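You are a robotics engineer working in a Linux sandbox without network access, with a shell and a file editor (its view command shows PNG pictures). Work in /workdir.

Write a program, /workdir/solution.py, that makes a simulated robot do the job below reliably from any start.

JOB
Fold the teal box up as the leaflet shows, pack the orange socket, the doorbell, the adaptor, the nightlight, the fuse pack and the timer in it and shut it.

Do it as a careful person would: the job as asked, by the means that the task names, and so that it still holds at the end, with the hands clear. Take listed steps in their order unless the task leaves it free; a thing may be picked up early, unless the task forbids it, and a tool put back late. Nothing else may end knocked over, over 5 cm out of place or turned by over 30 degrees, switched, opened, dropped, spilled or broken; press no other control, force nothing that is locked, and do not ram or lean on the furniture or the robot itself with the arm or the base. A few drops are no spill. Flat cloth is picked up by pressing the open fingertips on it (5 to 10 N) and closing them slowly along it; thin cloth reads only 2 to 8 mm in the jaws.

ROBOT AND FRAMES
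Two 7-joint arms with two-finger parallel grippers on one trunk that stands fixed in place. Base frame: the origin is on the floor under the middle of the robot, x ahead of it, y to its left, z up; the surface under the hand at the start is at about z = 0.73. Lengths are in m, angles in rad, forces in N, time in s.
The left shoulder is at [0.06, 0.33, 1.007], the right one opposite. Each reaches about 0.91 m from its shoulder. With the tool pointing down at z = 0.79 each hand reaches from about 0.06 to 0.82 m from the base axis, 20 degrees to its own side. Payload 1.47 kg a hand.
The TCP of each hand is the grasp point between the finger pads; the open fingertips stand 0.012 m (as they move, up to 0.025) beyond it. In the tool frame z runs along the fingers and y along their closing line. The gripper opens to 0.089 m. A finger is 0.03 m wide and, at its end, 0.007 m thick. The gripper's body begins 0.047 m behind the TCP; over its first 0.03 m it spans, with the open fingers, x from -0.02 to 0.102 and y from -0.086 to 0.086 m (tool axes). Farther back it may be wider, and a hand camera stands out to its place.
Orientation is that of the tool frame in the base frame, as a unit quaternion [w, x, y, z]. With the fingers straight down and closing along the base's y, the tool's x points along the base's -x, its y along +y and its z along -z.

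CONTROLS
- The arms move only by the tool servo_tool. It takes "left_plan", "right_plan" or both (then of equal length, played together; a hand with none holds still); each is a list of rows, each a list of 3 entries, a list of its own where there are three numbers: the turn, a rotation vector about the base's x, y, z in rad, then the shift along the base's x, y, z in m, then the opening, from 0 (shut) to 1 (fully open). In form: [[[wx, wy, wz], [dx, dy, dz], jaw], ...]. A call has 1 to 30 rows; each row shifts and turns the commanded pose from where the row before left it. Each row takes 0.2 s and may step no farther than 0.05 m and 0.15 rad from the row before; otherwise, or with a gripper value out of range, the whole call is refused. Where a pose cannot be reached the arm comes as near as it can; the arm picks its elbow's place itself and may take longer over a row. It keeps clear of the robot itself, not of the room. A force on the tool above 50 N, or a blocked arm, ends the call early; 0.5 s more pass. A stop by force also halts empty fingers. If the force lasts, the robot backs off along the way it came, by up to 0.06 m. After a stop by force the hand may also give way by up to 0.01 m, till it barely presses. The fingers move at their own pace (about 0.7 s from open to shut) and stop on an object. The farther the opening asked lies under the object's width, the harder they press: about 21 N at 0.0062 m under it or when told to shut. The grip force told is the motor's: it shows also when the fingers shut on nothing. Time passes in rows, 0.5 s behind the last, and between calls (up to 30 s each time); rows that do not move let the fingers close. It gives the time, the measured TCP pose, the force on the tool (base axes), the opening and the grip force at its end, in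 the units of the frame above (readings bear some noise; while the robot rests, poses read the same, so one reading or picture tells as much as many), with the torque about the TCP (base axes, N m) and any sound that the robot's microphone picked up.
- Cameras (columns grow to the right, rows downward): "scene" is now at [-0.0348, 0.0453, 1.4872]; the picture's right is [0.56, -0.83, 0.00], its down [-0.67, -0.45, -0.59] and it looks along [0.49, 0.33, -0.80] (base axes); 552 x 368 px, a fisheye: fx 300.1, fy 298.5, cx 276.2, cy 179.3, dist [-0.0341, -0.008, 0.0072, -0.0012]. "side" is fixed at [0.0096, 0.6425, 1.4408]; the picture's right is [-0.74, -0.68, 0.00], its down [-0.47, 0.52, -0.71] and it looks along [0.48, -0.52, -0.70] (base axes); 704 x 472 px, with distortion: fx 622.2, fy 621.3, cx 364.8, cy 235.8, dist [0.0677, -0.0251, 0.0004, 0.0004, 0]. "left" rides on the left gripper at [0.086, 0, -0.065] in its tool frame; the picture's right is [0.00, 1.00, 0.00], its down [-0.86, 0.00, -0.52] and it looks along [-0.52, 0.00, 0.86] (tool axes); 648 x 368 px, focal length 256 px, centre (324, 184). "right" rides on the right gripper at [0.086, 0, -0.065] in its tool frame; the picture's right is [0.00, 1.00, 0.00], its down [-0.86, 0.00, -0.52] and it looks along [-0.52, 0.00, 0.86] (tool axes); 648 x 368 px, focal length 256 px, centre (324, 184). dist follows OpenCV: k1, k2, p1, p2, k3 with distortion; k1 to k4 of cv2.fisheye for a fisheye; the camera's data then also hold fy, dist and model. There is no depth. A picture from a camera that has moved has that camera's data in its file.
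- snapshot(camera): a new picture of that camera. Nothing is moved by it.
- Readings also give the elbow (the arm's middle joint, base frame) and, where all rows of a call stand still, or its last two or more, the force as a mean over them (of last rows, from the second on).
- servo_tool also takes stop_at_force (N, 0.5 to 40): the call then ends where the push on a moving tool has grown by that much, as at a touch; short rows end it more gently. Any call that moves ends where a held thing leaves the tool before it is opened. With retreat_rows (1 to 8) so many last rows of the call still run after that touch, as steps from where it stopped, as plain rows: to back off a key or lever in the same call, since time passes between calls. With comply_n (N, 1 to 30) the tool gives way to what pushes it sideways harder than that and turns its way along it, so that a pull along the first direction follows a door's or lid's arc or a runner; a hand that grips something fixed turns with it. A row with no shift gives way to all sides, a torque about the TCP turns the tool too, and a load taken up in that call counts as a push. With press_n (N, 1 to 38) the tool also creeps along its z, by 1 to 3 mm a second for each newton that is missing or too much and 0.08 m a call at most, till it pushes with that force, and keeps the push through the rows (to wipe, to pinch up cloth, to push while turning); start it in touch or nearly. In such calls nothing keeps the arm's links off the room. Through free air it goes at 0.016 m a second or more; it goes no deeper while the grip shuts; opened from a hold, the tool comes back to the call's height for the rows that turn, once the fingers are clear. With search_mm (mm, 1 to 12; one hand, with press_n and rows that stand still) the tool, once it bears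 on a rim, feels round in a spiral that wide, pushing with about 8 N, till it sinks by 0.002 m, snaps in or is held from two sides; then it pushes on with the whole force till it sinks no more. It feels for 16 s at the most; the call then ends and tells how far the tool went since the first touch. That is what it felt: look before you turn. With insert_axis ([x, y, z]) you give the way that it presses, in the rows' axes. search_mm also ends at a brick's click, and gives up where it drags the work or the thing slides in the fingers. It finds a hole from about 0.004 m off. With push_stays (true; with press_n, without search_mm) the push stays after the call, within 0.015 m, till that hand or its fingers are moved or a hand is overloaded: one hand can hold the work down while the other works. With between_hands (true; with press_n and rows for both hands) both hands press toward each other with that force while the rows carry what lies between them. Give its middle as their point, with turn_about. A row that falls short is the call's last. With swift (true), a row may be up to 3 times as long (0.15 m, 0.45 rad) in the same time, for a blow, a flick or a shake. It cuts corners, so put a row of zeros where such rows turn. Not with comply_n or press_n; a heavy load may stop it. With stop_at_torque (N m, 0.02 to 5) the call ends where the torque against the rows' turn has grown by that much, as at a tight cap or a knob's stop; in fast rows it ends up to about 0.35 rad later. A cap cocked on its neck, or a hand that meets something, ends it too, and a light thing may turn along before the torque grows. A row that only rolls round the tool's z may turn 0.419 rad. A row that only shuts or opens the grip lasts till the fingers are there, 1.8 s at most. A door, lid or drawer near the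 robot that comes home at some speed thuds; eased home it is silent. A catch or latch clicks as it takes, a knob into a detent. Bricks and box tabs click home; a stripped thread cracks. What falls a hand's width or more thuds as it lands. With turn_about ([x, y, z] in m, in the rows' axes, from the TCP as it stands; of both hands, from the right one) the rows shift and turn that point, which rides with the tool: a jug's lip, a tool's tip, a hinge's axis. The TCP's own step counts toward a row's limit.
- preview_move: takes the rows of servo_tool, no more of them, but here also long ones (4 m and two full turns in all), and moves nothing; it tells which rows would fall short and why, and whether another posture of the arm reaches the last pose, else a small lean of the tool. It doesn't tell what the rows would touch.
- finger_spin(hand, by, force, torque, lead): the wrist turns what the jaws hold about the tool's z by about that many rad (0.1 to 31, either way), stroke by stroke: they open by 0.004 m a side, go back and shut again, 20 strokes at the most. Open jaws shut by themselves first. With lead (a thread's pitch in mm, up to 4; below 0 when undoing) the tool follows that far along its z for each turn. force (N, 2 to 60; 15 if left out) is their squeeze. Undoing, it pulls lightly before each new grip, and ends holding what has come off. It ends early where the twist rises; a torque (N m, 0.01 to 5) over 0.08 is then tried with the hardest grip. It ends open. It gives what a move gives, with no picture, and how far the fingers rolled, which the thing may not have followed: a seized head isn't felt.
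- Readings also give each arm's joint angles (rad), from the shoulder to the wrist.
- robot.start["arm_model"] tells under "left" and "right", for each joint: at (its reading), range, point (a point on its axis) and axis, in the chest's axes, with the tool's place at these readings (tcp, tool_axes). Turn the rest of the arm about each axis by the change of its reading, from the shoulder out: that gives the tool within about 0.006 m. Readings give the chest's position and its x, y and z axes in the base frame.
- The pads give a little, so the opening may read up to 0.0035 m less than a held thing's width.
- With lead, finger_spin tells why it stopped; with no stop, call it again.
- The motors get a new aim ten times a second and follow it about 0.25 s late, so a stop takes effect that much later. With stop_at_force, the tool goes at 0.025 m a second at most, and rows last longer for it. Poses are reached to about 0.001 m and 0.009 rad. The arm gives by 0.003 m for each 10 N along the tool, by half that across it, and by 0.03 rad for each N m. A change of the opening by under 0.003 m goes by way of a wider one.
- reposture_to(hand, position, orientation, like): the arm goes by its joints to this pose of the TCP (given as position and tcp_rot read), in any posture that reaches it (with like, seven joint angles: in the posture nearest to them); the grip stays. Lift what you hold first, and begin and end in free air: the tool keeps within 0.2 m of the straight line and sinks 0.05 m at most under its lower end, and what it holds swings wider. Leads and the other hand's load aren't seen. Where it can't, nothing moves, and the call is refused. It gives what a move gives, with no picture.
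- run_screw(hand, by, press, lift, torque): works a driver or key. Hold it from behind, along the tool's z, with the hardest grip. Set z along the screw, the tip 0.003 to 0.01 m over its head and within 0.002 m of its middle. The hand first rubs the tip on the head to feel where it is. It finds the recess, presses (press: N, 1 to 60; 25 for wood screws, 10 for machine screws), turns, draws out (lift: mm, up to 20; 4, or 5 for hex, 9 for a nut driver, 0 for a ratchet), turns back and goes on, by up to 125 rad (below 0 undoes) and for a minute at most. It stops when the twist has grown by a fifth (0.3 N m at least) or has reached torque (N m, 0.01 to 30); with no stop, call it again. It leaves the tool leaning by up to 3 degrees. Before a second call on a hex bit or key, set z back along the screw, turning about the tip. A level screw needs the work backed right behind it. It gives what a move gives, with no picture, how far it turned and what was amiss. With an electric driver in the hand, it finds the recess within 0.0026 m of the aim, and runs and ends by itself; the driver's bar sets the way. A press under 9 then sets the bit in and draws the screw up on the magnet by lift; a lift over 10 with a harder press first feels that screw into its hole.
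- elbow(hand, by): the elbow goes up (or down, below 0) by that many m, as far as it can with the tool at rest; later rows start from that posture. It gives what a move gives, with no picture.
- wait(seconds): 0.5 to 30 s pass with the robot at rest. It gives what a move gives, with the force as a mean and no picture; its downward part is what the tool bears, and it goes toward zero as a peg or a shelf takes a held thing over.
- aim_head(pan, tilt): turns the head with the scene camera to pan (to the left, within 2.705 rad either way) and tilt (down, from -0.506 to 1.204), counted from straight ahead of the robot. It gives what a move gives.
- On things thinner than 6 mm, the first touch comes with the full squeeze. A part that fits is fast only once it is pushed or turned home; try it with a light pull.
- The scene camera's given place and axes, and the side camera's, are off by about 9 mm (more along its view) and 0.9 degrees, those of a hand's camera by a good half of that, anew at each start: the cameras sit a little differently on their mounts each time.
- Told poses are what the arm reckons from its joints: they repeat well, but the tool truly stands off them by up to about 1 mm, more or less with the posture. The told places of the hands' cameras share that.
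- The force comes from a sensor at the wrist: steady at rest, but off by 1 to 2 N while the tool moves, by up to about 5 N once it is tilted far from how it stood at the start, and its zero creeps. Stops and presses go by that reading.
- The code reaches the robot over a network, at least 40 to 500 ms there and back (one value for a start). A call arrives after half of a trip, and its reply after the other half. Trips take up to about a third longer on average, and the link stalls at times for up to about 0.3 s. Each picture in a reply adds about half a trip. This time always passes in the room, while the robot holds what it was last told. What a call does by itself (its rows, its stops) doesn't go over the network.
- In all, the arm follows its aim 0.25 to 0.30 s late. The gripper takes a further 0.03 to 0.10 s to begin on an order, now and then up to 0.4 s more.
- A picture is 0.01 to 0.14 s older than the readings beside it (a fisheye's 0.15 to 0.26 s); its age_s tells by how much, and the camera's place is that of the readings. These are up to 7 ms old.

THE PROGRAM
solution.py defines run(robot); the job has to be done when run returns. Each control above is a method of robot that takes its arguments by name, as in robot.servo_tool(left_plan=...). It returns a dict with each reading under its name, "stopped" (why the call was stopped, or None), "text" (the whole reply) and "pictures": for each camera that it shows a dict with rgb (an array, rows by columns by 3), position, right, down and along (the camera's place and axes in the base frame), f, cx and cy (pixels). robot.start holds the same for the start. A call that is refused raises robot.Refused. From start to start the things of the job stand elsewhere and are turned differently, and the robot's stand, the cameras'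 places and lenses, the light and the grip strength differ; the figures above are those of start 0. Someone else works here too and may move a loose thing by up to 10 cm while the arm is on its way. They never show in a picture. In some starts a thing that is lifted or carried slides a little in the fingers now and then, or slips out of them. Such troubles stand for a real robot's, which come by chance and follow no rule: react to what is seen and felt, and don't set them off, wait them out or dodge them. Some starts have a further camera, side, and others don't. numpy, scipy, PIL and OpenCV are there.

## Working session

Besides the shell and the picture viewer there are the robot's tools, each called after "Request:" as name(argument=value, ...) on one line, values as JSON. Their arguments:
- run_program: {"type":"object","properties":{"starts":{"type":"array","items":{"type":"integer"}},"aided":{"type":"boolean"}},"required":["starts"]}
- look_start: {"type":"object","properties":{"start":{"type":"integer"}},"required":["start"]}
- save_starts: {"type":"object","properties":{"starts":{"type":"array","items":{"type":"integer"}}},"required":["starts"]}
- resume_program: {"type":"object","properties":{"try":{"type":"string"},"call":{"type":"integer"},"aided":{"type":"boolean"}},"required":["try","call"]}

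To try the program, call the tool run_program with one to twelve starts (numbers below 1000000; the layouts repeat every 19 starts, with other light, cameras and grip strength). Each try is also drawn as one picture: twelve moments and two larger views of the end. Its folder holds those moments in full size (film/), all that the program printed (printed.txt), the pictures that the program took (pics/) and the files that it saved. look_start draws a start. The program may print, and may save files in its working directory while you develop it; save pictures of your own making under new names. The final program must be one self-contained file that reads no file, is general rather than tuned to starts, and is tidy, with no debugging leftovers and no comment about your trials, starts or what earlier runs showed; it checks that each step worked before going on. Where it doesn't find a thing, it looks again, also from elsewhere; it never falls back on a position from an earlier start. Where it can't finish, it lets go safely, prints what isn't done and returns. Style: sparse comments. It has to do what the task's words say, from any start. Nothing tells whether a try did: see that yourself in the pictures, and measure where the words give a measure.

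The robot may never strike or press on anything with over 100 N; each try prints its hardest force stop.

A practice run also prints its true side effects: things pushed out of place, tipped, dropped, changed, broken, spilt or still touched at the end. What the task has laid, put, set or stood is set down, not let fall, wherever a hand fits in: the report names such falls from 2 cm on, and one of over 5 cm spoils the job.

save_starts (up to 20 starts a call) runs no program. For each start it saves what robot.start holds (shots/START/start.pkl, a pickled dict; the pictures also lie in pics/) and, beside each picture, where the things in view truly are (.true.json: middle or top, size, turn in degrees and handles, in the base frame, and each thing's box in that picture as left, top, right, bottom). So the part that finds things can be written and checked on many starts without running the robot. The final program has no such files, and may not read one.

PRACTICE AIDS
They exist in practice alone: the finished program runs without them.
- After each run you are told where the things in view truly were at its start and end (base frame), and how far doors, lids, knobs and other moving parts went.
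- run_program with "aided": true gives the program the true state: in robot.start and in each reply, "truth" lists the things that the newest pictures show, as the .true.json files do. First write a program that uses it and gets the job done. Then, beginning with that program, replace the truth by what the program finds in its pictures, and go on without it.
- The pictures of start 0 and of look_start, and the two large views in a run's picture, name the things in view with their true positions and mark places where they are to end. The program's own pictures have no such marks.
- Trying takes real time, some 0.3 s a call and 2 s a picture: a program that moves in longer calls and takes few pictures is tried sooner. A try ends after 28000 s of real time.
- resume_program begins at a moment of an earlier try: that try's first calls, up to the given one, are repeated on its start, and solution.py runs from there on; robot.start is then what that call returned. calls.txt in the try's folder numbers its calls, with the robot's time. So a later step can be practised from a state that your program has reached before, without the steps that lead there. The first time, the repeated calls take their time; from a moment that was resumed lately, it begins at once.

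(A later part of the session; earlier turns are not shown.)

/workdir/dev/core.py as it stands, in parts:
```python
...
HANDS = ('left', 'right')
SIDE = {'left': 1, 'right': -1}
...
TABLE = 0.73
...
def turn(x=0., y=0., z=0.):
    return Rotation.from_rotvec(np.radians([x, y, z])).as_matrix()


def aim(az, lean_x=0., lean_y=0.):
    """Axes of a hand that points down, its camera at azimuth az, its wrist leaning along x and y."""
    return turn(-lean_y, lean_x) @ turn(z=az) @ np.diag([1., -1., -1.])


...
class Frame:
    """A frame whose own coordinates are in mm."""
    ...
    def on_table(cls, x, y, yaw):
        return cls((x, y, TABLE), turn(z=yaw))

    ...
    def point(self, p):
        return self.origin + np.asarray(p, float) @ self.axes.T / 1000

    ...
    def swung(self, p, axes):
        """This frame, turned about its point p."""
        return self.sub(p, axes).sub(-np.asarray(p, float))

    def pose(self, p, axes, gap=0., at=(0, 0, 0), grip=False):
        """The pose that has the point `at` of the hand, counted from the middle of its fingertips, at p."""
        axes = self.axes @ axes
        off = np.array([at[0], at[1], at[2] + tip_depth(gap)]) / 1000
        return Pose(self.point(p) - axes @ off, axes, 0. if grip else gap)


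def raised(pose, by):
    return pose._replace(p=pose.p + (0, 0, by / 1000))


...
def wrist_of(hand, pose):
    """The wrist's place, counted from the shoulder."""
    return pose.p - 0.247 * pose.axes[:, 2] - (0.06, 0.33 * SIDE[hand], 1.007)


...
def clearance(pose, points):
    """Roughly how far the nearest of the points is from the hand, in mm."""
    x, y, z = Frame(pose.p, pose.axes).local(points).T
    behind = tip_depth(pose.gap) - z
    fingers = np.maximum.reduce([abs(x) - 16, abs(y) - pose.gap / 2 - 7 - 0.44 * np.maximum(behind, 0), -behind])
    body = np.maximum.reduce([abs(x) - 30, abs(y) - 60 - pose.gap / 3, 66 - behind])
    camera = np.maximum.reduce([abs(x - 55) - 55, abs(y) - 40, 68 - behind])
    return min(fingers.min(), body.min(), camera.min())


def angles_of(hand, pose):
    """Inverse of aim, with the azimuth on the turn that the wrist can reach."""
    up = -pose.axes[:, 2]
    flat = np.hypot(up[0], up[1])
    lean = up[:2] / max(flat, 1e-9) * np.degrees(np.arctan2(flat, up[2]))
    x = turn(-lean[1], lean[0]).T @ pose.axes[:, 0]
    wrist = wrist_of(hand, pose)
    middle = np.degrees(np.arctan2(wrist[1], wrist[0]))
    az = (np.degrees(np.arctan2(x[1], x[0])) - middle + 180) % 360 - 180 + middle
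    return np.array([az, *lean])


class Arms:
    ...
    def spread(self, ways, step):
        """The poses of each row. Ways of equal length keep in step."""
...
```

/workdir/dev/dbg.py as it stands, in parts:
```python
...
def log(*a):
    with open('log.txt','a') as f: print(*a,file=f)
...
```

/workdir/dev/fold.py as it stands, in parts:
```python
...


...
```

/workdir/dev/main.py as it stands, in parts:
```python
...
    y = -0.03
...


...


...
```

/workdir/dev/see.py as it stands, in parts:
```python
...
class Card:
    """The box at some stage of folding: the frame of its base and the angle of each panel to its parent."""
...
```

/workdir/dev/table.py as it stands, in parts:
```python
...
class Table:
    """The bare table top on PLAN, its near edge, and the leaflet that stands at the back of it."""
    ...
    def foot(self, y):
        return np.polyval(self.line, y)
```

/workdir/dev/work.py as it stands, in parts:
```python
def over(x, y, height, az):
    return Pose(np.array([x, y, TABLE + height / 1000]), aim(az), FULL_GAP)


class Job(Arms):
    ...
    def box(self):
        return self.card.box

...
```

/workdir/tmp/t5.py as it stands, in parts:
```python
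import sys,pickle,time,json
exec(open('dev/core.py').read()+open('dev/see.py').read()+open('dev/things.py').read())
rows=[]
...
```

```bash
            apart = np.linalg.norm(frame.point(thing.shell[::3])[:, None] - points[::2], axis=2).min() * 1000
            worth = min(apart - 8, 30, *(clearance(pose, points) + 10 for pose in poses))
            ranked.append((worth - 40 * np.linalg.norm(point - start) - 30 * max(0, point[1] - 0.42) * 10, frame))
    worth, frame = max(ranked, key=lambda pair: pair[0], default=(-99, None))
    if worth < -5:
        raise Failed(f'there is no room to put the {name} aside')
    return frame


def put_aside(job, name):
    thing, grip = THINGS[name], take(job, name, False)
    if grip is None:
        return
    level = grip._replace(tilt=0)
    for attempt in range(3):
        goal = free_spot(job, name, level)
        job.travel(left=[job.lifted('left', 70), raised(hand_at(thing, goal, level), 35)])
        if not holds(job, name, grip):
            return job.search(name)
        if set_down(job, name, level, goal):
            return
        job.table.bare[np.linalg.norm(PLAN - goal.origin, axis=2) < 0.04] = 0
    raise Failed(f'the {name} could not be put aside')


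def clear_space(job, goal):
    """Puts aside what lies where the blank will slide and be folded, or can't be taken from where it lies."""
    corners = [job.box.point([(u, v, 0) for u in (-150, 150) for v in (-330, 205)]),
               goal.point([(u, v, 0) for u in (-330, 330) for v in (-400, 225)])]
    zone = cv2.convexHull(np.vstack(corners)[:, :2].astype(np.float32))
    for attempt in range(14):
        todo = [name for name, frame in job.places.items() if best_grip(job, name, True) is None or any(
            cv2.pointPolygonTest(zone, tuple(p[:2]), False) > 0 for p in frame.point(THINGS[name].shell))]
        if not todo:
            return
        ready = [name for name in todo if best_grip(job, name, False)]
        if not ready:
            raise Failed(f'the {todo[0]} cannot be reached')
        put_aside(job, max(ready, key=lambda name: job.places[name].origin[1]))
    raise Failed('the table could not be cleared')


def push_home(job, name, slot, by):
    thing, axes = THINGS[name], job.at['left'].axes

    def finger(off, z):
        return slot.pose((thing.pins / 4, thing.width / 2 + 12 + off, z), slot.axes.T @ axes)
    job.move(left=[finger(by + 7, 37)] * 2 + [finger(by + 7, 9)], step=15)
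    job.move(left=finger(0, 9), step=5)
    job.move(left=[finger(5, 11), finger(5, 35)], step=15, rest=0)


def pack(job, name):
    thing, (u, v, yaw, _, push) = THINGS[name], SLOTS[name]
    grip = take(job, name, True)
    if grip is None:
        return put_aside(job, name)

    def hand(off=0):
        return hand_at(thing, job.box.sub((u, v + push + off, 3), turn(z=yaw)), grip)
    gate = hand()._replace(p=job.box.point((250, 20, 70)))
    job.travel(left=[job.lifted('left', 70), gate, raised(gate, 30), raised(hand(), 65)])
    if not holds(job, name, grip):
        return job.search(name)
    job.measure({})
    slot = job.box.sub((u, v, 3), turn(z=yaw))
    if not set_down(job, name, grip, slot.sub((0, push, 0))):
        raise Failed(f'the {name} does not go in')
    if push:
        push_home(job, name, slot, push)
    job.places[name] = slot
    job.packed.append(name)
    job.measure({}, job.views_from(left=job.lifted('left', 150)._replace(gap=FULL_GAP)) + [job.view('right')])
    job.move(left=job.at['left']._replace(p=job.box.point((250, 20, 150))), rest=0)


def pack_all(job):
    job.travel(right=job.box.pose((-270, 20, 200), aim(180), FULL_GAP))
    for name in SLOTS:
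        for attempt in range(5):
            if name not in job.packed:
                pack(job, name)
        if name not in job.packed:
            raise Failed(f'the {name} could not be packed')
E
cat > dev/fold.py <<'E'


HAND = {1: 'left', -1: 'right'}
SIDES, WINGS = [('side', 1), ('side', -1)], [('wing', 1), ('wing', -1)]


def facing(s, outward=0, lean=30):
    """Axes of the hand on side s, leaning away from the other hand, with its camera toward it."""
    return aim(-90 * s, outward * s, lean * s)


def look_down(job, scans):
    job.travel(**{hand: [job.lifted(hand, 130), job.box.pose((0, 115 * s, 115), facing(s), FULL_GAP)]
                  for s, hand in HAND.items()})
    return job.measure(scans)


def slide_blank(job, goal):
    """Holds the blank between fingers at both its ends and slides it."""
    def stop(box, s, out, z=None):
        v = (176.5 if s > 0 else 301.6) + 16 + out
        return box.pose((0, s * v, levels[s] if z is None else z), aim(90 * s), 36)
    box, levels = job.box, {}
    job.travel(**{hand: [job.lifted(hand, 150), stop(box, s, -35, 130), stop(box, s, -35, 15)] for s, hand in HAND.items()})
    for s, hand in HAND.items():
        job.move(**{hand: stop(box, s, -35, -6)}, stop_at_force=3)
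        levels[s] = box.local(job.at[hand].p)[2] - tip_depth(36) - 2.6
    job.both(lambda s: [stop(box, s, -35, 12), stop(box, s, 7, 12), stop(box, s, 7), stop(box, s, -2)], step=12)
    count = int(max(np.linalg.norm(goal.origin - box.origin) / 0.01, abs(goal.yaw - box.yaw) / 2)) + 2
    way = [Frame(box.origin + k * (goal.origin - box.origin), turn(z=box.yaw + k * (goal.yaw - box.yaw)))
           for k in np.linspace(0, 1, count)]
    job.both(lambda s: [stop(frame, s, -2) for frame in way] + [stop(goal, s, 7), stop(goal, s, 7, 20)], step=20)
    job.card = Card(goal)
    look_down(job, {})
    return np.linalg.norm(job.box.origin - goal.origin) < 0.012 and abs(job.box.yaw - goal.yaw) < 4


def lift_sides(job):
    """Squeezes the blank between two pads, which then rise with the edges of the side walls."""
    def pad(s, u, z):
        return box.pose((u * s, 0, z), facing(s, 8, 35), 44.4, at=(-15, -22.2, -1.5))

    def height(s):
        return (job.measured(HAND[s]).p[2] - pad(s, 0, 0).p[2]) * 1000

    def squeeze():
        return (job.force('left') - job.force('right')) @ box.axes[:, 0] / 2
    box = job.box
    job.travel(left=[pad(1, 147, 70), pad(1, 147, 12)], right=[pad(-1, 147, 70), pad(-1, 147, 12)])
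    for s, hand in HAND.items():
        job.move(**{hand: pad(s, 147, -8)}, stop_at_force=3)
    floor = {s: height(s) + 0.3 for s in HAND}
    job.both(lambda s: pad(s, 147, floor[s]))
    zero, u, sag, last = squeeze(), 140, {1: 0, -1: 0}, 0
    for force, z in ((0, 0), (6, 0), (10, 0), (14, 5), (19, 7), (21, 9), (20, 14), (17, 20), (13, 26), (9, 33)):
        if force:
            u -= (force - squeeze() + zero) / 1.5 + np.sqrt(48.5 ** 2 - last ** 2) - np.sqrt(48.5 ** 2 - z ** 2)
        job.both(lambda s: pad(s, u, floor[s] + z + sag[s]), step=10, rest=0)
        last = z
        for s in HAND if force else ():
            sag[s] += 0.9 * (floor[s] + z - height(s))
    job.both(lambda s: pad(s, 147, floor[s] + 20), step=10)
    job.card = job.card.bent(dict.fromkeys(SIDES, 18))
    angles = look_down(job, dict.fromkeys(SIDES, range(0, 46, 5)))
    return min(angles[name] for name in SIDES) > 11


def fold_sides(job):
    def pad(s, angle):
        if angle <= 90:
            u, z = 89.9 + 48.5 * cos(angle) + 1.5 * sin(angle), 48.5 * sin(angle) - 8.5
        else:
            u, z = 91.5 + 38 * cos(angle) + 1.5 * sin(angle), 1.5 + 38 * sin(angle) - 1.5 * cos(angle)
        return place(s, u, max(z, 5), np.interp(angle, [0, 90, 160], [14, 10, 20]))

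    def place(s, u, z, outward=14):
        return box.pose((u * s, 0, z), facing(s, outward), 32, at=(-15, -16, -1.5))
    box = job.box
    job.travel(**{hand: [place(s, 150, 80), place(s, 150, 25)] for s, hand in HAND.items()})
    job.both(lambda s: [place(s, 146, 6)] + [pad(s, angle) for angle in np.linspace(18, 140, 22)], rest=2)
    job.wait(30)
    job.both(lambda s: [pad(s, angle) for angle in range(140, 65, -8)] + [place(s, 115, 106, 10)])
    job.card = job.card.bent(dict.fromkeys(SIDES, 81))
    angles = look_down(job, dict.fromkeys(SIDES, range(0, 111, 5)))
    return min(angles[name] for name in SIDES) > 68


def fold_ear(job, su, sv, most, hold):
    """One hand holds the side wall while the other sweeps its ear inward, beyond square."""
    def holder(u, v, z, gap=40, **how):
        return box.pose((u * su, -v * sv, z), facing(-sv), gap, **how)

    def finger(u, v, z=28.7):
        return box.pose((u * su, v * sv, z), facing(sv))

    def sweep(angle):
        return finger(91.5 - 36 * sin(angle) + 1.5 * cos(angle) + 9 * np.tanh(4 * cos(angle)),
                      71 + 36 * cos(angle) + 1.5 * sin(angle) + 13 * np.tanh(2.5 * sin(angle)))
    box, folding, holding = job.box, HAND[sv], HAND[-sv]
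    job.travel(**{holding: holder(93, 40, 100), folding: finger(126, 105, 100)})
    job.move(**{holding: [holder(93, 30, 50), holder(91.5, 30, 25)], folding: [finger(126, 105, 50), finger(126, 105)]},
             step=20)
    job.move(**{holding: holder(91.5, 30, 25, 3, grip=True)}, rest=3)
    job.move(**{folding: [sweep(angle) for angle in np.linspace(0, most, 20)]}, rest=2)
    if hold:
        job.wait(hold)
    job.move(**{folding: [sweep(angle) for angle in range(most, 60, -12)] + [finger(60, 115, 100)]})
    job.move(**{holding: [holder(91.5, 30, 25)] * 4 + [holder(91.5, 40, 100)]})
    name = 'ear', su, sv
    job.card = job.card.bent({name: 0.6 * most - (0 if hold else 10)})
    return look_down(job, {name: range(0, 121, 5)})[name]


def fold_ears(job):
    for su, sv, most, hold, least in ((1, 1, 150, 0, 62), (-1, 1, 150, 0, 62), (1, -1, 160, 15, 90), (-1, -1, 160, 15, 90)):
        for attempt in range(3):
            if job.card.angles['ear', su, sv] < least:
                fold_ear(job, su, sv, most + 4 * attempt, hold)
        if job.card.angles['ear', su, sv] < least - 3:
            return False
    return True


def fold_front(job):
    """Raises the front wall from below, rolls it over the ears and pinches the inner wall against it."""
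    def holder(u, v, z, gap=3, **how):
        return box.pose((u, v, z), aim(-90, 0, -22), gap, **how)

    def knuckle(v, z, lean=30):
        return box.pose((0, v, z), aim(0, 0, lean), at=(0, 13, -13.3))

    def behind(angle):
        lean, share = np.interp(angle, [45, 100], [30, 10]), np.interp(angle, [45, 70], [0, 1])
        edge = knuckle(74.5 + 97 * cos(angle), 1.5 + 97 * sin(angle), lean)
        face = box.pose((0, 74.5 + 80 * cos(angle) + 1.5 * sin(angle), 1.5 + 80 * sin(angle) - 1.5 * cos(angle)),
                        aim(0, 0, lean), at=(0, 7, 0.7))
        return edge._replace(p=edge.p + share * (face.p - edge.p))

    def tip(v, z, gap, lean=0, **how):
        return box.pose((0, v, z), aim(0, 0, lean), gap, at=(0, gap / 2, 0), **how)
    box = job.box
    job.travel(right=[box.pose((60, -130, 130), aim(-90), 40), holder(93, -32, 120, 40)],
               left=[box.pose((0, 190, 130), aim(0)), knuckle(190, 80)])
    job.move(right=[holder(93, -22, 50, 40), holder(91.5, -22, 25, 40)], left=knuckle(190, 21), step=20)
    job.move(right=holder(91.5, -22, 25, grip=True), rest=3)
    job.move(right=holder(88.5, -22, 60, grip=True), step=15)
    job.move(left=behind(12), step=8)
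    job.move(left=[behind(angle) for angle in range(16, 45, 4)], right=holder(91.5, -22, 25, grip=True), step=8)
    job.move(left=[behind(angle) for angle in range(50, 101, 5)]); job.peek('100')
    job.move(left=[tip(58, 78, 0, 8), tip(50, 72, 0, 6), tip(44, 65, 0, 3), tip(40, 58, 0), tip(39, 56, 0, -3)])
    job.move(left=[tip(39, 56, gap, -3) for gap in range(8, 57, 8)], rest=2); job.peek('open')
    job.move(left=[tip(39, 51, 56), tip(39, 45, 56)])
    job.move(left=[tip(39, 43, 45), tip(40, 38, 41), tip(42, 32, 38)]); job.peek('215')
    job.move(left=[tip(45, 26, 35), tip(47, 20, 32), tip(48, 13, 32), tip(49, 7, 32)]); job.peek('240')
    job.move(left=[tip(52, 7.5, 26), tip(55, 8, 21, grip=True)], rest=4)
    for k in range(1, 5):
        job.move(left=tip(55 + 2 * k, 8 + k, 21 - 2 * k, grip=True), rest=3)
    if job.gap('left') > 12:
        raise Failed('the inner wall does not close against the front wall')
    job.jaws(left=40, right=40, rest=3)
    job.move(left=job.shifted('left', (0, 0, 60)), right=job.shifted('right', (0, 0, 100)))
    job.card = job.card.bent({'front': 89.5, 'top': 82, 'inner': 97, ('ear', 1, 1): 89.6, ('ear', -1, 1): 89.6})
    job.travel(left=box.pose((0, 71.5, 70), aim(0)))
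    job.move(left=box.pose((0, 71.5, 57), aim(0)))
    job.move(left=box.pose((0, 71.5, 45), aim(0)), stop_at_force=3)
    look_at_tray(job, {'front': range(60, 96, 5)})
    return job.card.angles['front'] > 85


def look_at_tray(job, scans):
    job.travel(left=[job.lifted('left', 130), job.box.pose((0, 120, 140), aim(90), FULL_GAP)],
               right=[job.lifted('right', 130), job.box.pose((0, -130, 140), aim(-90), FULL_GAP)])
    return job.measure(scans)


def look_at_lid(job, scans):
    job.travel(left=[job.lifted('left', 130), job.box.pose((0, 100, 160), aim(90), FULL_GAP)],
               right=[job.lifted('right', 130), job.box.pose((0, -330, 250), aim(-90), FULL_GAP)])
    return job.measure(scans)


def tipped(box, angle):
    return box.swung((0, 76, 0), turn(x=-angle))


def front_grip(box, gap=9, up=0, lean=0):
    """The left hand astride the front wall; it grips unless a gap is given."""
    return box.pose((lean * (1.3 + up / 52), 71.5, 16 + abs(lean) / 4 + up), aim(0, lean), gap, grip=gap == 9)


def take_front(job, lean=0):
    box = job.box
    job.travel(left=[job.lifted('left', 130), front_grip(box, 40, 100, lean), front_grip(box, 40, 45, lean)])
    job.move(left=[front_grip(box, gap, 0, lean) for gap in (40, 20, 9)], step=20, rest=3)
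    if not 6 < job.gap('left') < 13:
        raise Failed('the front wall was missed')


def leave_front(job, lean=0):
    job.move(left=[front_grip(job.box, 36, 0, lean)] * 4 + [front_grip(job.box, 36, 50, lean)], step=20, rest=0)


def fold_back(job):
    """Tips the tray till a finger fits under the flap, and with it swings the lid and the back wall up."""
    def knuckle(v, z):
        return box.pose((0, v, z), aim(0, 0, -45), at=(0, -13, -13.3))

    def behind(angle):
        along, across = np.array([0, -cos(angle), sin(angle)]), np.array([0, -sin(angle), -cos(angle)])
        hinge = (0, -74, 1.5) + 1.5 * across
        edge = knuckle(*(hinge + 212 * along)[1:])
        face = box.pose(hinge + np.interp(angle, [60, 90], [195, 165]) * along, aim(0, 0, -45), at=(0, -7, 0.7))
        return edge._replace(p=edge.p + np.interp(angle, [45, 70], [0, 1]) * (face.p - edge.p))
    box = job.box
    job.travel(right=[box.pose((0, -250, 150), aim(0)), knuckle(-325, 80)])
    job.move(right=knuckle(-325, 28), step=20)
    take_front(job)
    job.move(left=[front_grip(tipped(box, angle)) for angle in (2, 4, 6, 8)])
    job.move(right=behind(7), step=12)
    job.move(left=[front_grip(tipped(box, angle)) for angle in (6, 4, 2, 0)], right=[behind(a) for a in range(10, 41, 5)])
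    job.move(right=[behind(angle) for angle in range(45, 106, 5)]); job.peek('105')
    job.wait(30)
    job.move(right=[behind(angle) for angle in range(100, 39, -10)])
    job.move(right=[knuckle(-290, 130), knuckle(-330, 200)])
    leave_front(job)
    job.card = job.card.bent({'back': 44, 'lid': 7})
    return look_at_lid(job, {'back': range(0, 71, 4), 'lid': range(-4, 41, 4)})['back'] > 30


def lid_frame(box, back, lid):
    """Origin in the lid's hinge, x along it, y out of the lid's inner face, z toward the flap."""
    return box.sub((0, -74 - 49 * cos(back), 1.5 + 49 * sin(back)), turn(x=90 - lid))


def flap_frame(lid, angle):
    return lid.sub((0, 0, 138), turn(x=-angle))


def wing_frame(lid, su, angle):
    return lid.swung((87 * su, 0, 0), turn(z=su * angle))


def fold_wings(job):
    """Tips the tray till the lid stands upright, and rolls each wing inward in the jaws."""
    def held(angle, gap=3, out=0, behind=0):
        return wing_frame(lid, su, angle).pose((su * (112 + out), -behind, 96 + out / 3), aim(90 - 90 * su, 20 * su),
                                               gap, grip=gap == 3)
    box, angles = job.box, job.card.angles
    job.travel(right=box.pose((0, -330, 250), aim(0)))
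    take_front(job)
    job.move(left=[front_grip(tipped(box, angle)) for angle in range(5, 41, 5)])
    for su in (su for su in (1, -1) if angles['wing', su] < 35):
        x = min(0.40 - 0.04 * su, job.table.foot(np.array([-0.15, 0.1])).min() - (0.24 if su > 0 else 0.13))
        shown = tipped(Frame((x, -0.05, TABLE + 0.02), np.eye(3)), 40)
        lid, start = lid_frame(shown, angles['back'] + 2, angles['back'] + angles['lid'] + 2), angles['wing', su]
        job.move(left=front_grip(shown), step=15)
        job.travel(right=[held(0, 60, 0, 130), held(0, 60, 45, 80), held(start, 60, 45)]); job.peek('beside', 'right')
        job.move(right=held(start, 60), step=25)
        job.move(right=[held(start, gap) for gap in (45, 30, 15, 3)], rest=3)
        job.move(right=[held(angle) for angle in np.linspace(start, 108, 17)], rest=2)
        job.move(right=[held(angle) for angle in np.linspace(108, 55, 9)])
        job.move(right=[held(55, 20)] * 3 + [held(55, 20, 45), held(0, 20, 45), held(0, 20, 45, 80), held(0, 20, 0, 130)])
    job.travel(right=box.pose((0, -310, 230), aim(0)))
    job.move(left=[front_grip(tipped(box, angle)) for angle in range(40, -1, -5)], step=15)
    leave_front(job)
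    job.card = job.card.bent(dict.fromkeys(WINGS, 55))
    angles = look_at_lid(job, dict.fromkeys(WINGS, range(0, 91, 6)))
    return min(angles[name] for name in WINGS) > 35


def fold_flap(job):
    def held(angle, gap=3, out=10):
        share = angle / 115
        lid = lid_frame(box, back - 11 * share, back + job.card.angles['lid'] - 5 * share)
        return flap_frame(lid, angle).pose((0, 0, out), aim(0), gap, grip=gap == 3)
    box, back, start = job.box, job.card.angles['back'], job.card.angles['flap']
    take_front(job, -30)
    job.travel(right=[box.pose((0, -330, 250), aim(0), 60), held(start, 60, 70)])
    job.move(right=held(start, 60), step=20)
    job.move(right=[held(start, gap) for gap in (45, 30, 15, 3)], rest=3)
    job.move(right=[held(angle) for angle in np.linspace(start, 115, 20)], rest=5)
    job.move(right=[held(angle) for angle in np.linspace(115, 60, 10)])
    job.move(right=[held(60, 40)] * 4 + [held(60, 40, 70), box.pose((0, -200, 260), aim(0), 40)], step=20)
    leave_front(job, -30)
    job.card = job.card.bent({'flap': 60})
    return look_at_lid(job, {'flap': range(0, 91, 6)})['flap'] > 40


def turn_box(job, goal):
    """Carries the box by its front wall to where that wall faces the robot."""
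    box = job.box
    job.travel(right=over(0.35, -0.44, 270, -90))
    take_front(job, -30)
    way = [Frame(box.origin + k * (goal.origin - box.origin) + (0, 0, 0.004), turn(z=box.yaw + k * (goal.yaw - box.yaw)))
           for k in np.linspace(0, 1, 16)]
    job.move(left=[front_grip(frame, lean=-30) for frame in way + [goal]], step=15)
    job.card = Card(goal, job.card.angles)
    leave_front(job, -30)
    look_across(job, {})
    return np.linalg.norm(job.box.origin - goal.origin) < 0.015 and abs(job.box.yaw - goal.yaw) < 6


def look_across(job, scans):
    job.travel(**{hand: [job.lifted(hand, 170), job.box.pose((150 * s, 10, 190), aim(90 - 90 * s), FULL_GAP)]
                  for s, hand in HAND.items()})
    return job.measure(scans)


def lower_lid(job):
    """Each hand pushes a wing square and, with the lid's edge in its fork, leads it into the tray."""
    def fork(su, lid_angle, wing=92, off=0, wider=0, up=0):
        lid = lid_frame(box, min(89, 44 + (lid_angle - 51) * 0.8), lid_angle)
        axes = aim(90 - su * np.interp(lid_angle, [51, 110], [125, 120]), 18 * su,
                   np.interp(lid_angle, [51, 110, 160], [-32, 0, 8]))
        gap = np.interp(lid_angle, [51, 65, 80, 125, 145, 162], [39, 32, 30, 31, 38, 40]) + wider
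        p = wing_frame(lid, su, wing).point((su * (87 + np.interp(lid_angle, [145, 162], [24, 14])), -1.5, 100))
        return box.pose(box.local(p) + (su * off, 0, up), axes, gap, at=(-16, -su * gap / 2, 0))
    box = job.box
    job.travel(**{hand: [fork(s, 51, 55, 40, 12, 110), fork(s, 51, 55, 40, 12)] for s, hand in HAND.items()})
    job.both(lambda s: [fork(s, 51, wing, 0, 12) for wing in range(55, 93, 6)], step=8, rest=2); job.peek('wings')
    stages = 51, 80, 110, 130, 145, 162
    for start, end in zip(stages, stages[1:]):
        job.both(lambda s: [fork(s, angle, wider=np.interp(angle, [51, 65], [12, 0]))
                            for angle in np.linspace(start, end, 8)[1:]]); job.peek(f'e{end}')
    job.wait(20)
    job.both(lambda s: [fork(s, 162, off=4, up=up) for up in (0, 8, 16)] + [fork(s, 162, off=30, up=70)], step=8)
    job.card = job.card.bent({'back': 90, 'lid': 63, **dict.fromkeys(WINGS, 88)})
    angles = look_across(job, {'lid': range(0, 91, 5)})
    return angles['back'] + angles['lid'] > 135


def tuck_flap(job):
    """The right hand holds the lid ajar and backs the box, the left bends the flap in and presses the lid down."""
    def brace(ajar, off=0):
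        top, foot = box.local(lid_frame(box, 90, 180 - ajar).point((0, -1.5, 68))), np.array([0, -76.5 - off, 28])
        d = top - foot
        return box.pose((top + foot) / 2, aim(180, 0, -np.degrees(np.arctan2(d[2], d[1]))), min(np.linalg.norm(d), FULL_GAP))

    def tuck(ajar, angle, off=0):
        flap = flap_frame(lid_frame(box, 90, 180 - ajar), angle)
        axes = aim(90, 20, np.interp(angle, [60, 100], [35, 18]))
        return box.pose(box.local(flap.point((0, -1.5 - off, 19))), axes, at=(-16, 0, 0))

    def top(z):
        return box.pose((0, 48, z), aim(90))
    box = job.box
    above = brace(30, 6)
    job.travel(left=box.pose((40, 110, 190), aim(90, 20, 30)),
               right=[above._replace(p=above.p + (0, -0.05, 0.13)), raised(above, 50)])
    job.move(right=[above, brace(27, 3), brace(24), brace(22)], step=8); job.peek('brace')
    job.move(left=[tuck(22, 60, 25)] + [tuck(22, angle) for angle in range(60, 113, 4)], step=15, rest=3); job.peek('flap')
    job.move(left=[tuck(ajar, 112) for ajar in range(20, 12, -2)], right=[brace(ajar) for ajar in range(20, 12, -2)], rest=2); job.peek('in')
    away = tuck(14, 112)._replace(p=tuck(14, 112).p + box.axes @ (0, 0.025, 0.008))
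    job.move(left=[tuck(14, 100), tuck(14, 88), away], step=4)
    job.move(left=[raised(away, 50), top(100), top(84)])
    job.move(left=top(52), step=4, rest=3); job.peek('pressed')
    job.wait(30)
    job.move(left=[top(57), top(120)], step=10,
             right=[job.shifted('right', box.axes @ (0, -12, 12)), job.shifted('right', box.axes @ (0, -30, 100))])
    job.card = job.card.bent({'lid': 90, 'flap': 88})
    angles = look_across(job, {'lid': range(40, 101, 5)})
    return angles['back'] + angles['lid'] > 174
E
cat > dev/main.py <<'E'


def folding_place(table):
    y = -0.03
    x = min(max(0.45, table.edge + 0.16), table.foot(np.array([y, y + 0.1])).min() - 0.205)
    return Frame.on_table(x, y, 0)


def packing_place(table):
    x = min(0.38, table.foot(np.array([-0.17, 0.05])).min() - 0.235)
    return Frame.on_table(max(x, table.edge + 0.085), -0.06, 90)


STEPS = (('look over the table', lambda job: job.survey() or True),
         ('clear a space', lambda job: clear_space(job, folding_place(job.table)) or True),
         ('slide the blank there', lambda job: slide_blank(job, folding_place(job.table))),
         ('lift the side walls', lift_sides),
         ('fold the side walls up', fold_sides),
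         ('fold the ears in', fold_ears),
         ('fold and lock the front wall', fold_front),
         ('fold the back wall up', fold_back),
         ('fold the wings of the lid', fold_wings),
         ('fold the flap', fold_flap),
         ('turn the box', lambda job: turn_box(job, packing_place(job.table))),
         ('pack the things', lambda job: pack_all(job) or True),
         ('lower the lid', lower_lid),
         ('tuck the flap in', tuck_flap))
E
cat > dev/dbg.py <<'E'


# ---- development aids
import pickle, base64, zlib, sys, traceback
np.set_printoptions(precision=1, suppress=True, linewidth=250)
def log(*a):
    with open('log.txt','a') as f: print(*a,file=f)
NAMES={'front':'front wall','top':'wall top','inner':'inner wall','back':'back wall','lid':'lid','flap':'lid flap'}
for su,w in ((1,'left'),(-1,'right')):
    NAMES['side',su]=w+' side'; NAMES['wing',su]=w+' lid wing'; NAMES['ear',su,1]=w+' front ear'; NAMES['ear',su,-1]=w+' back ear'
def short(n): return ''.join(w[0] for w in NAMES[n].split())
class Spy:
    def __init__(s,robot,calls): s.r,s.calls,s.start,s.Refused,s.truth,s.shots=robot,calls,robot.start,robot.Refused,{},[]
    def __getattr__(s,k):
        def call(**kw):
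            s.calls+=1; r=getattr(s.r,k)(**kw); s.seen={t['name']:t for t in r.get('truth',[])}; s.truth.update(s.seen); return r
        return call
def plain(x):
    if isinstance(x,Frame): return ('F',x.origin,x.axes)
    if isinstance(x,Card): return ('C',plain(x.box),x.angles)
    if isinstance(x,Table): return ('T',vars(x))
    if isinstance(x,Pose): return ('P',*x)
    if isinstance(x,dict): return {k:plain(v) for k,v in x.items()}
    return x
def unplain(x):
    if isinstance(x,dict): return {k:unplain(v) for k,v in x.items()}
    if isinstance(x,tuple) and x and isinstance(x[0],str):
        if x[0]=='F': return Frame(*x[1:])
        if x[0]=='C': return Card(unplain(x[1]),x[2])
        if x[0]=='P': return Pose(*x[1:])
        if x[0]=='T': t=Table.__new__(Table); vars(t).update(x[1]); return t
    return x
def true_item(t,th):
    return Frame((*t['centre'][:2],TABLE),turn(z=t['yaw']-90*(t['size'][1]>t['size'][0]))).sub((-th.pins/2,0,0))
class Dbg(Job):
    def __init__(s,robot):
        super().__init__(Spy(robot,0)); s.step=0
        s.aided='truth' in robot.start
        if STATE:
            d=unplain(pickle.loads(zlib.decompress(base64.b64decode(STATE)))); s.robot.calls=d.pop('calls'); vars(s).update(d)
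    def save(s):
        d={k:v for k,v in vars(s).items() if k not in ('robot','state','aided')}; d['calls']=s.robot.calls
        pickle.dump(plain(d),open(f'state{s.step}.pkl','wb'))
    def move(s,**k):
        hands=[h for h in HANDS if h in k]; f=sys._getframe(1)
        while f.f_code.co_name in ('both','travel','jaws','views_from'): f=f.f_back
        try: return super().move(**k)
        finally: s.rep(f'{f.f_code.co_name}:{f.f_lineno}',hands)
    def rep(s,tag,hands=HANDS):
        st=s.state; t=f"[{s.robot.calls} {st['time_s']:.0f}] {tag}"; F=s.box if s.card else Frame.on_table(0,0,0)
        for h in hands:
            p=F.local(st[h+'_position'])
            t+=f" |{h[0]} {p} e{p-F.local(s.at[h].p)} F{s.force(h)@F.axes} g{s.gap(h):.1f}"
        for l in st['text'].split('\n'):
            if 'out of reach' in l or not l.startswith(('left','right','time','chest','head','truth')): t+=' || '+('touch' if 'as much as was asked' in l else l[:170])
        log(t)
    def view(s,hand):
        pic=s.robot.snapshot(camera=hand)['pictures'][hand]
        v=View(hand,pic,s.mounts[hand]); v.n=s.robot.calls
        pickle.dump(dict(hand=hand,pic={**pic,'rgb':cv2.imencode('.png',pic['rgb'])[1]},mount=s.mounts[hand],truth=s.robot.truth,card=plain(s.card),at=plain(s.at),places=plain(s.places)),open(f'v{v.n:04d}.pkl','wb'))
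        return v
    def true_card(s):
        T=s.robot.truth; b=T['teal box']
        return Card(Frame.on_table(*b['centre'][:2],(b['yaw'])%360-180),{**s.card.angles,**{n:T['teal box '+w]['now'] for n,w in NAMES.items() if 'teal box '+w in s.fresh}})
    def refresh(s,cams):
        s.fresh={}
        for c in cams:
            try: s.robot.snapshot(camera=c); s.fresh.update(s.robot.seen)
            except s.robot.Refused: pass
    def peek(s,tag,*hands):
        if not PEEK: return
        s.fresh={}
        for h in hands or HANDS: s.view(h); s.fresh.update(s.robot.seen)
        if s.aided:
            c=s.true_card(); log('   peek',tag,s.box.local(c.box.origin)[:2],round(c.box.yaw-s.box.yaw,1),' '.join(f'{short(n)}={c.angles[n]:.0f}' for n in NAMES if 'teal box '+NAMES[n] in s.fresh and abs(c.angles[n])>.5))
    def measure(s,scans,views=None):
        s.fresh={}
        if not views:
            views=[]
            for h in HANDS: views.append(s.view(h)); s.fresh.update(s.robot.seen)
        else: s.fresh=dict(s.robot.seen)
        before=s.card; t0=time.process_time()
        pickle.dump(dict(card=plain(s.card),scans=scans,views=[v.n for v in views]),open(f'm{s.robot.calls:04d}.pkl','wb'))
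        try: super().measure(scans,views)
        except Failed:
            log('   LOST')
            if not (s.aided and TRUST): raise
        t=f'   fit {s.robot.calls} {s.box.origin[:2]*1000} {s.box.yaw:.1f} sup{s.card.support(views)} {time.process_time()-t0:.0f}s '.replace('np.int64','')
        if s.aided:
            c=s.true_card()
            log(t,'err',c.box.local(s.box.origin)[:2],round(s.box.yaw-c.box.yaw,1),' '.join(f'{short(n)}={s.card.angles[n]:.0f}/{c.angles[n]:.0f}' for n in NAMES if 'teal box '+NAMES[n] in s.fresh and max(abs(c.angles[n]),abs(s.card.angles[n]))>.5))
            if TRUST: s.card=Card(s.box if np.linalg.norm(c.box.local(s.box.origin))<2 and abs(s.box.yaw-c.box.yaw)<1 else c.box,c.angles)
        else: log(t,' '.join(f'{short(n)}={s.card.angles[n]:.0f}' for n in NAMES if abs(s.card.angles[n])>.5))
        return s.card.angles
    def spot(s,name,views,around=None):
        ok=super().spot(name,views,around); t=f'   spot {name} {ok} '
        if ok:
            f=s.places[name]; t+=f'{f.origin[:2]*1000} {f.yaw:.0f}'
            if name in s.robot.truth:
                g=true_item(s.robot.truth[name],THINGS[name]); per=360 if THINGS[name].pins else 180
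                t+=f' err {g.local(f.origin)[:2]} {(f.yaw-g.yaw+per/2)%per-per/2:.0f}'
        log(t); return ok
def run(robot):
    job=Dbg(robot)
    try:
        for k in range(job.step,min(UNTIL,len(STEPS))):
            job.step=k; job.save(); name,step=STEPS[k]; log(f'== {k} {name} call {job.robot.calls} t {job.state["time_s"]:.0f}')
            for attempt in range(TRIES):
                if step(job): break
                log('   NOT DONE')
            else: raise Failed('not done: '+name)
            if k==0: log('   table',round(job.table.edge,3),job.table.line*1000,job.table.leaflet[0]*1000,job.mounts,job.box.origin*1000,job.box.yaw)
        job.step=k+1; job.save(); log('== END',job.robot.calls,job.state['time_s'])
    except Exception as e:
        log('== FAILED',repr(e) if isinstance(e,Failed) else traceback.format_exc()); job.refresh(('side','scene','left','right'))
E
cat > dev/mk <<'E'
#!/usr/bin/env python3
"""mk [from=RUN:STEP] [until=N] [trust=0|1] [peek=0|1] [tries=N]"""
import sys,glob,base64,zlib,pickle,os
os.chdir('/workdir')
o=dict(a.split('=') for a in sys.argv[1:]); state=''
if 'from' in o:
    r,k=o['from'].split(':'); d=glob.glob(f'runs/{r}*')[0] if not os.path.isdir('runs/'+r) else 'runs/'+r
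    raw=open(f'{d}/state{k}.pkl','rb').read(); state=base64.b64encode(zlib.compress(raw)).decode(); print(d,'call',pickle.loads(raw)['calls'])
src=''.join(open(f'dev/{n}.py').read() for n in 'core see things table work items fold main dbg'.split())
src+=f"STATE={state!r}\nUNTIL={o.get('until',99)}\nTRUST={o.get('trust',0)}\nPEEK={o.get('peek',0)}\nTRIES={o.get('tries',2)}\n"
open('solution.py','w').write(src); compile(src,'solution.py','exec')
E
dev/mk trust=1 peek=1 tries=1 && python3 -c "import solution"
```

```text
(no output)
```

```bash
cd /workdir; cat > tmp/dry.py <<'E'
import sys,pickle,json,glob
exec(''.join(open(f'dev/{n}.py').read() for n in 'core see things table work items fold main'.split()))
EDGE={0:.205,1:.205,2:.345,3:.24,4:.345,5:.30,6:.205,7:.24,8:.295,9:.26,10:.295,11:.30,12:.31,13:.245,14:.24,15:.205,16:.205,17:.205,18:.275}
LF=pickle.load(open('tmp/leaflets.pkl','rb')); LF[2]=(np.array([-.073,.79]),-.015)
class Dry(Job):
    def __init__(s,n):
        s.at={'left':over(.4,.15,170,80),'right':over(.4,-.2,170,-80)}; s.rec=[]; s.places={}; s.packed=[]
        t=s.table=Table.__new__(Table); t.edge=EDGE[n]; t.line,left=LF[n]
        across,up=np.mgrid[left:left-0.47:-0.01,0:0.27:0.01].reshape(2,-1)
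        t.leaflet=np.stack([t.foot(across)+0.34*up,across,TABLE+up],1)
    def move(s,step=40.,rest=1,**o):
        ways={h:o.pop(h) for h in HANDS if h in o}; ways={h:[w] if isinstance(w,Pose) else list(w) for h,w in ways.items()}
        f=sys._getframe(1)
        while f.f_code.co_name in ('both','travel','jaws','views_from'): f=f.f_back
        for h,ps in s.spread(ways,step).items():
            s.rec+=[(h,p,f.f_code.co_name) for p in ps]; s.at[h]=ps[-1]
        if 'stop_at_force' in o: s.at[h]=raised(s.at[h],9)
    def measured(s,h): return s.at[h]
    def gap(s,h): return 9
    def force(s,h): return s.box.axes[:,0]*SIDE[h]*13
    def wait(s,t): pass
    def peek(s,*a): pass
    def measure(s,*a): return s.card.angles
res={}
for n in (map(int,sys.argv[1:]) if sys.argv[1:] else range(19)):
    T={t['name']:t for f in glob.glob(f'shots/{n}/pics/*.true.json') for t in json.load(open(f))['things']}
    b=T['teal box']; j=Dry(n); j.card=Card(Frame.on_table(*b['centre'][:2],b['yaw']%360-180))
    out=f'{n:2} x{folding_place(j.table).origin[0]:.3f} e{folding_place(j.table).origin[0]-j.table.edge:.3f} p{packing_place(j.table).origin[0]:.3f}'
    for k,(name,step) in enumerate(STEPS):
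        if k in (0,1,11): continue
        j.rec=[]; step(j); w={}
        for h,p,fn in j.rec:
            c=wrist_of(h,p); ax=c@p.axes[:,2]; rad=np.linalg.norm(np.cross(c,p.axes[:,2]))
            tw=abs(angles_of(h,p)[0]-np.degrees(np.arctan2(c[1],c[0])))
            for key,val,bad in (('near',np.linalg.norm(c)*1000,235),('far',-np.hypot(ax,rad-.076)*1000,-625),('tw',-tw,-158),('lf',clearance(p,j.table.leaflet),12)):
                if val<bad and val<w.get(key,(1e9,))[0]: w[key]=(val,h[0],fn)
        out+=''.join(f' {k}:{key}{abs(v[0]) if key!="lf" else v[0]:.0f}{v[1]}'+('' if v[2]==step.__name__ or step.__name__=='<lambda>' else '('+v[2][:9]+')') for key,v in w.items())
    print(out)
E
python3 tmp/dry.py
```

```text
 0 x0.365 e0.160 p0.330 3:lf-16l 3:near214r 4:lf-16l 4:near209r 5:near189r(fold_ear) 10:tw161l 12:lf-40r 13:lf-16r
 1 x0.424 e0.219 p0.380 3:lf-11l 4:lf-16l 12:far626l 12:lf-33r 13:lf-14r
 2 x0.505 e0.160 p0.430 12:far673l 13:lf-11r
 3 x0.450 e0.210 p0.380 4:lf-0l 12:far626l 12:lf0l 13:lf-16r
 4 x0.505 e0.160 p0.430 4:lf8l 12:far673l 12:lf3l 13:lf-16r
 5 x0.460 e0.160 p0.385 2:tw175l 12:far631l 13:lf-16r
 6 x0.447 e0.242 p0.380 3:lf2l 4:lf-15l 5:lf-15r(fold_ear) 12:far626l 12:lf-40r 13:lf-16r
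 7 x0.450 e0.210 p0.380 3:lf-11l 4:lf-16l 12:far626l 12:lf-16r 13:lf-14r
 8 x0.453 e0.158 p0.380 3:lf-16l 4:lf-16l 12:far626l 12:lf-16l 13:lf-16r
 9 x0.443 e0.183 p0.378 3:lf-12l 4:lf-16l 5:lf-0r(fold_ear) 12:lf-39r 13:lf-14r
10 x0.455 e0.160 p0.380 12:far626l 13:lf-11r
11 x0.460 e0.160 p0.385 12:far631l 13:lf-11r
12 x0.470 e0.160 p0.395 2:tw162l 12:far640l 13:lf-11r
13 x0.390 e0.145 p0.364 2:tw163l 3:near231r 4:near222r 5:near212r(fold_ear) 10:tw159l 12:lf-16r 13:lf-16r
14 x0.445 e0.205 p0.380 3:lf4l 4:lf-13l 12:far626l 12:lf-16l 13:lf-16r
15 x0.381 e0.176 p0.354 2:near235r 3:lf-16l 3:near225r 4:lf-16l 4:near217r 5:near204r(fold_ear) 10:tw159l 12:lf-40l 13:lf-14r
16 x0.410 e0.205 p0.380 3:lf-16l 4:lf-16l 4:near235r 5:near232r(fold_ear) 12:far626l 12:lf-32l 13:lf-14r
17 x0.450 e0.245 p0.380 3:lf-14l 4:lf-16l 12:far626l 12:lf-16l 13:lf-16r
18 x0.450 e0.175 p0.380 12:far626l 13:lf-11r
```

```bash
cd /workdir; python3 - <<'E'
import re
def sub(f,a,b,n=1):
    s=open(f).read(); assert a in s,(f,a); open(f,'w').write(s.replace(a,b) if n==0 else s.replace(a,b,n))
s=open('dev/core.py').read()
old=s[s.index("    fingers = np.maximum.reduce"):s.index("def angles_of")]
new='''    finger = pose.gap / 2 + 7 + 0.44 * np.maximum(behind, 0)
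    parts = ((0, 16, finger, 0, 71), (0, 30, 60 + pose.gap / 3, 66, 130), (55, 52, 40, 68, 120), (0, 50, 50, 120, 320))
    return min(np.maximum.reduce([abs(x - middle) - deep, abs(y) - wide, start - behind, behind - end]).min()
               for middle, deep, wide, start, end in parts)


'''
open('dev/core.py','w').write(s.replace(old,new))
sub('dev/fold.py',"levels[s] if z is None else z), aim(90 * s), 36)","levels[s] if z is None else z), facing(s, lean=0), 36)")
sub('dev/fold.py',"""        return box.pose((u * su, -v * sv, z), facing(-sv), gap, **how)""","""        return box.pose((u * su, -v * sv, z), facing(-sv), gap, **how)""")
sub('dev/fold.py',"""        return box.pose((u * su, v * sv, z), facing(sv))
""","""        return box.pose((u * su, v * sv, z + 17), facing(sv, lean * sv), at=(0, 0, 0))._replace() if False else \\
            box.swung((u * su, v * sv, 48), turn(y=lean)).pose((u * su, v * sv, z), facing(sv))
""")
sub('dev/fold.py',"""        return box.pose((u * su, v * sv, z + 17), facing(sv, lean * sv), at=(0, 0, 0))._replace() if False else \\
            box.swung(""","""        return box.swung(""")
sub('dev/fold.py',"""    box, folding, holding = job.box, HAND[sv], HAND[-sv]
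""","""    box, folding, holding = job.box, HAND[sv], HAND[-sv]
    lean = np.clip(200 * (0.32 - box.point((126 * su, 0, 0))[0] - 0.03), 0, 12)
""")
sub('dev/fold.py',"0.32 - box.point((126 * su, 0, 0))[0] - 0.03","0.29 - box.point((126 * su, 0, 0))[0]")
sub('dev/main.py',"""    y = -0.03
    x = min(max(0.45, table.edge + 0.16), table.foot(np.array([y, y + 0.1])).min() - 0.205)
    return Frame.on_table(x, y, 0)""","""    x = min(max(0.45, table.edge + 0.16), table.foot(np.array([0, 0.1])).min() - 0.205)
    return Frame.on_table(x, 0, 0)""")
sub('dev/main.py',"""np.array([-0.17, 0.05])).min() - 0.235)
    return Frame.on_table(max(x, table.edge + 0.085), -0.06, 90)""","""np.array([-0.17, 0.15])).min() - 0.235)
    return Frame.on_table(max(x, table.edge + 0.078), 0, 90)""")
E
python3 tmp/dry.py
```

```text
 0 x0.366 e0.161 p0.330 3:lf8l 4:lf7l 10:tw160l 12:lf-24r
 1 x0.424 e0.219 p0.380 3:lf7l 4:lf6l 12:lf-13r
 2 x0.505 e0.160 p0.423 12:far657l
 3 x0.450 e0.210 p0.380
 4 x0.505 e0.160 p0.423 12:far657l
 5 x0.460 e0.160 p0.380
 6 x0.450 e0.245 p0.380 4:lf11l 5:lf6r(fold_ear) 7:lf12r 12:lf-28r
 7 x0.450 e0.210 p0.380 12:lf11r
 8 x0.449 e0.154 p0.380 3:lf12l 4:lf10l
 9 x0.450 e0.190 p0.378 4:lf9l 5:lf2r(fold_ear) 12:lf-27r
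10 x0.455 e0.160 p0.380
11 x0.460 e0.160 p0.380
12 x0.470 e0.160 p0.388
13 x0.383 e0.138 p0.342 10:tw158l
14 x0.439 e0.199 p0.380
15 x0.376 e0.171 p0.338 2:near235r 4:lf11l 10:tw159l 12:lf-18l
16 x0.406 e0.201 p0.368 4:lf11l 12:lf-10l
17 x0.450 e0.245 p0.380 4:lf11l
18 x0.450 e0.175 p0.380
```

```bash
cd /workdir; cat > dev/L <<'E'
#!/bin/bash
# L [run-glob] [grep pattern] [width]
cd /workdir; n=${1:-$(ls runs | tail -1 | cut -c1-3)}
for d in runs/$n*; do echo "#### $d"; grep -E "${2:-^==|^   }" $d/log.txt | sed 's/  */ /g; s/\[ /[/g; s/ \]/]/g' | cut -c1-${3:-200}; done; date
E
dev/mk trust=1 peek=1 tries=1
```

```text
(no output)
```

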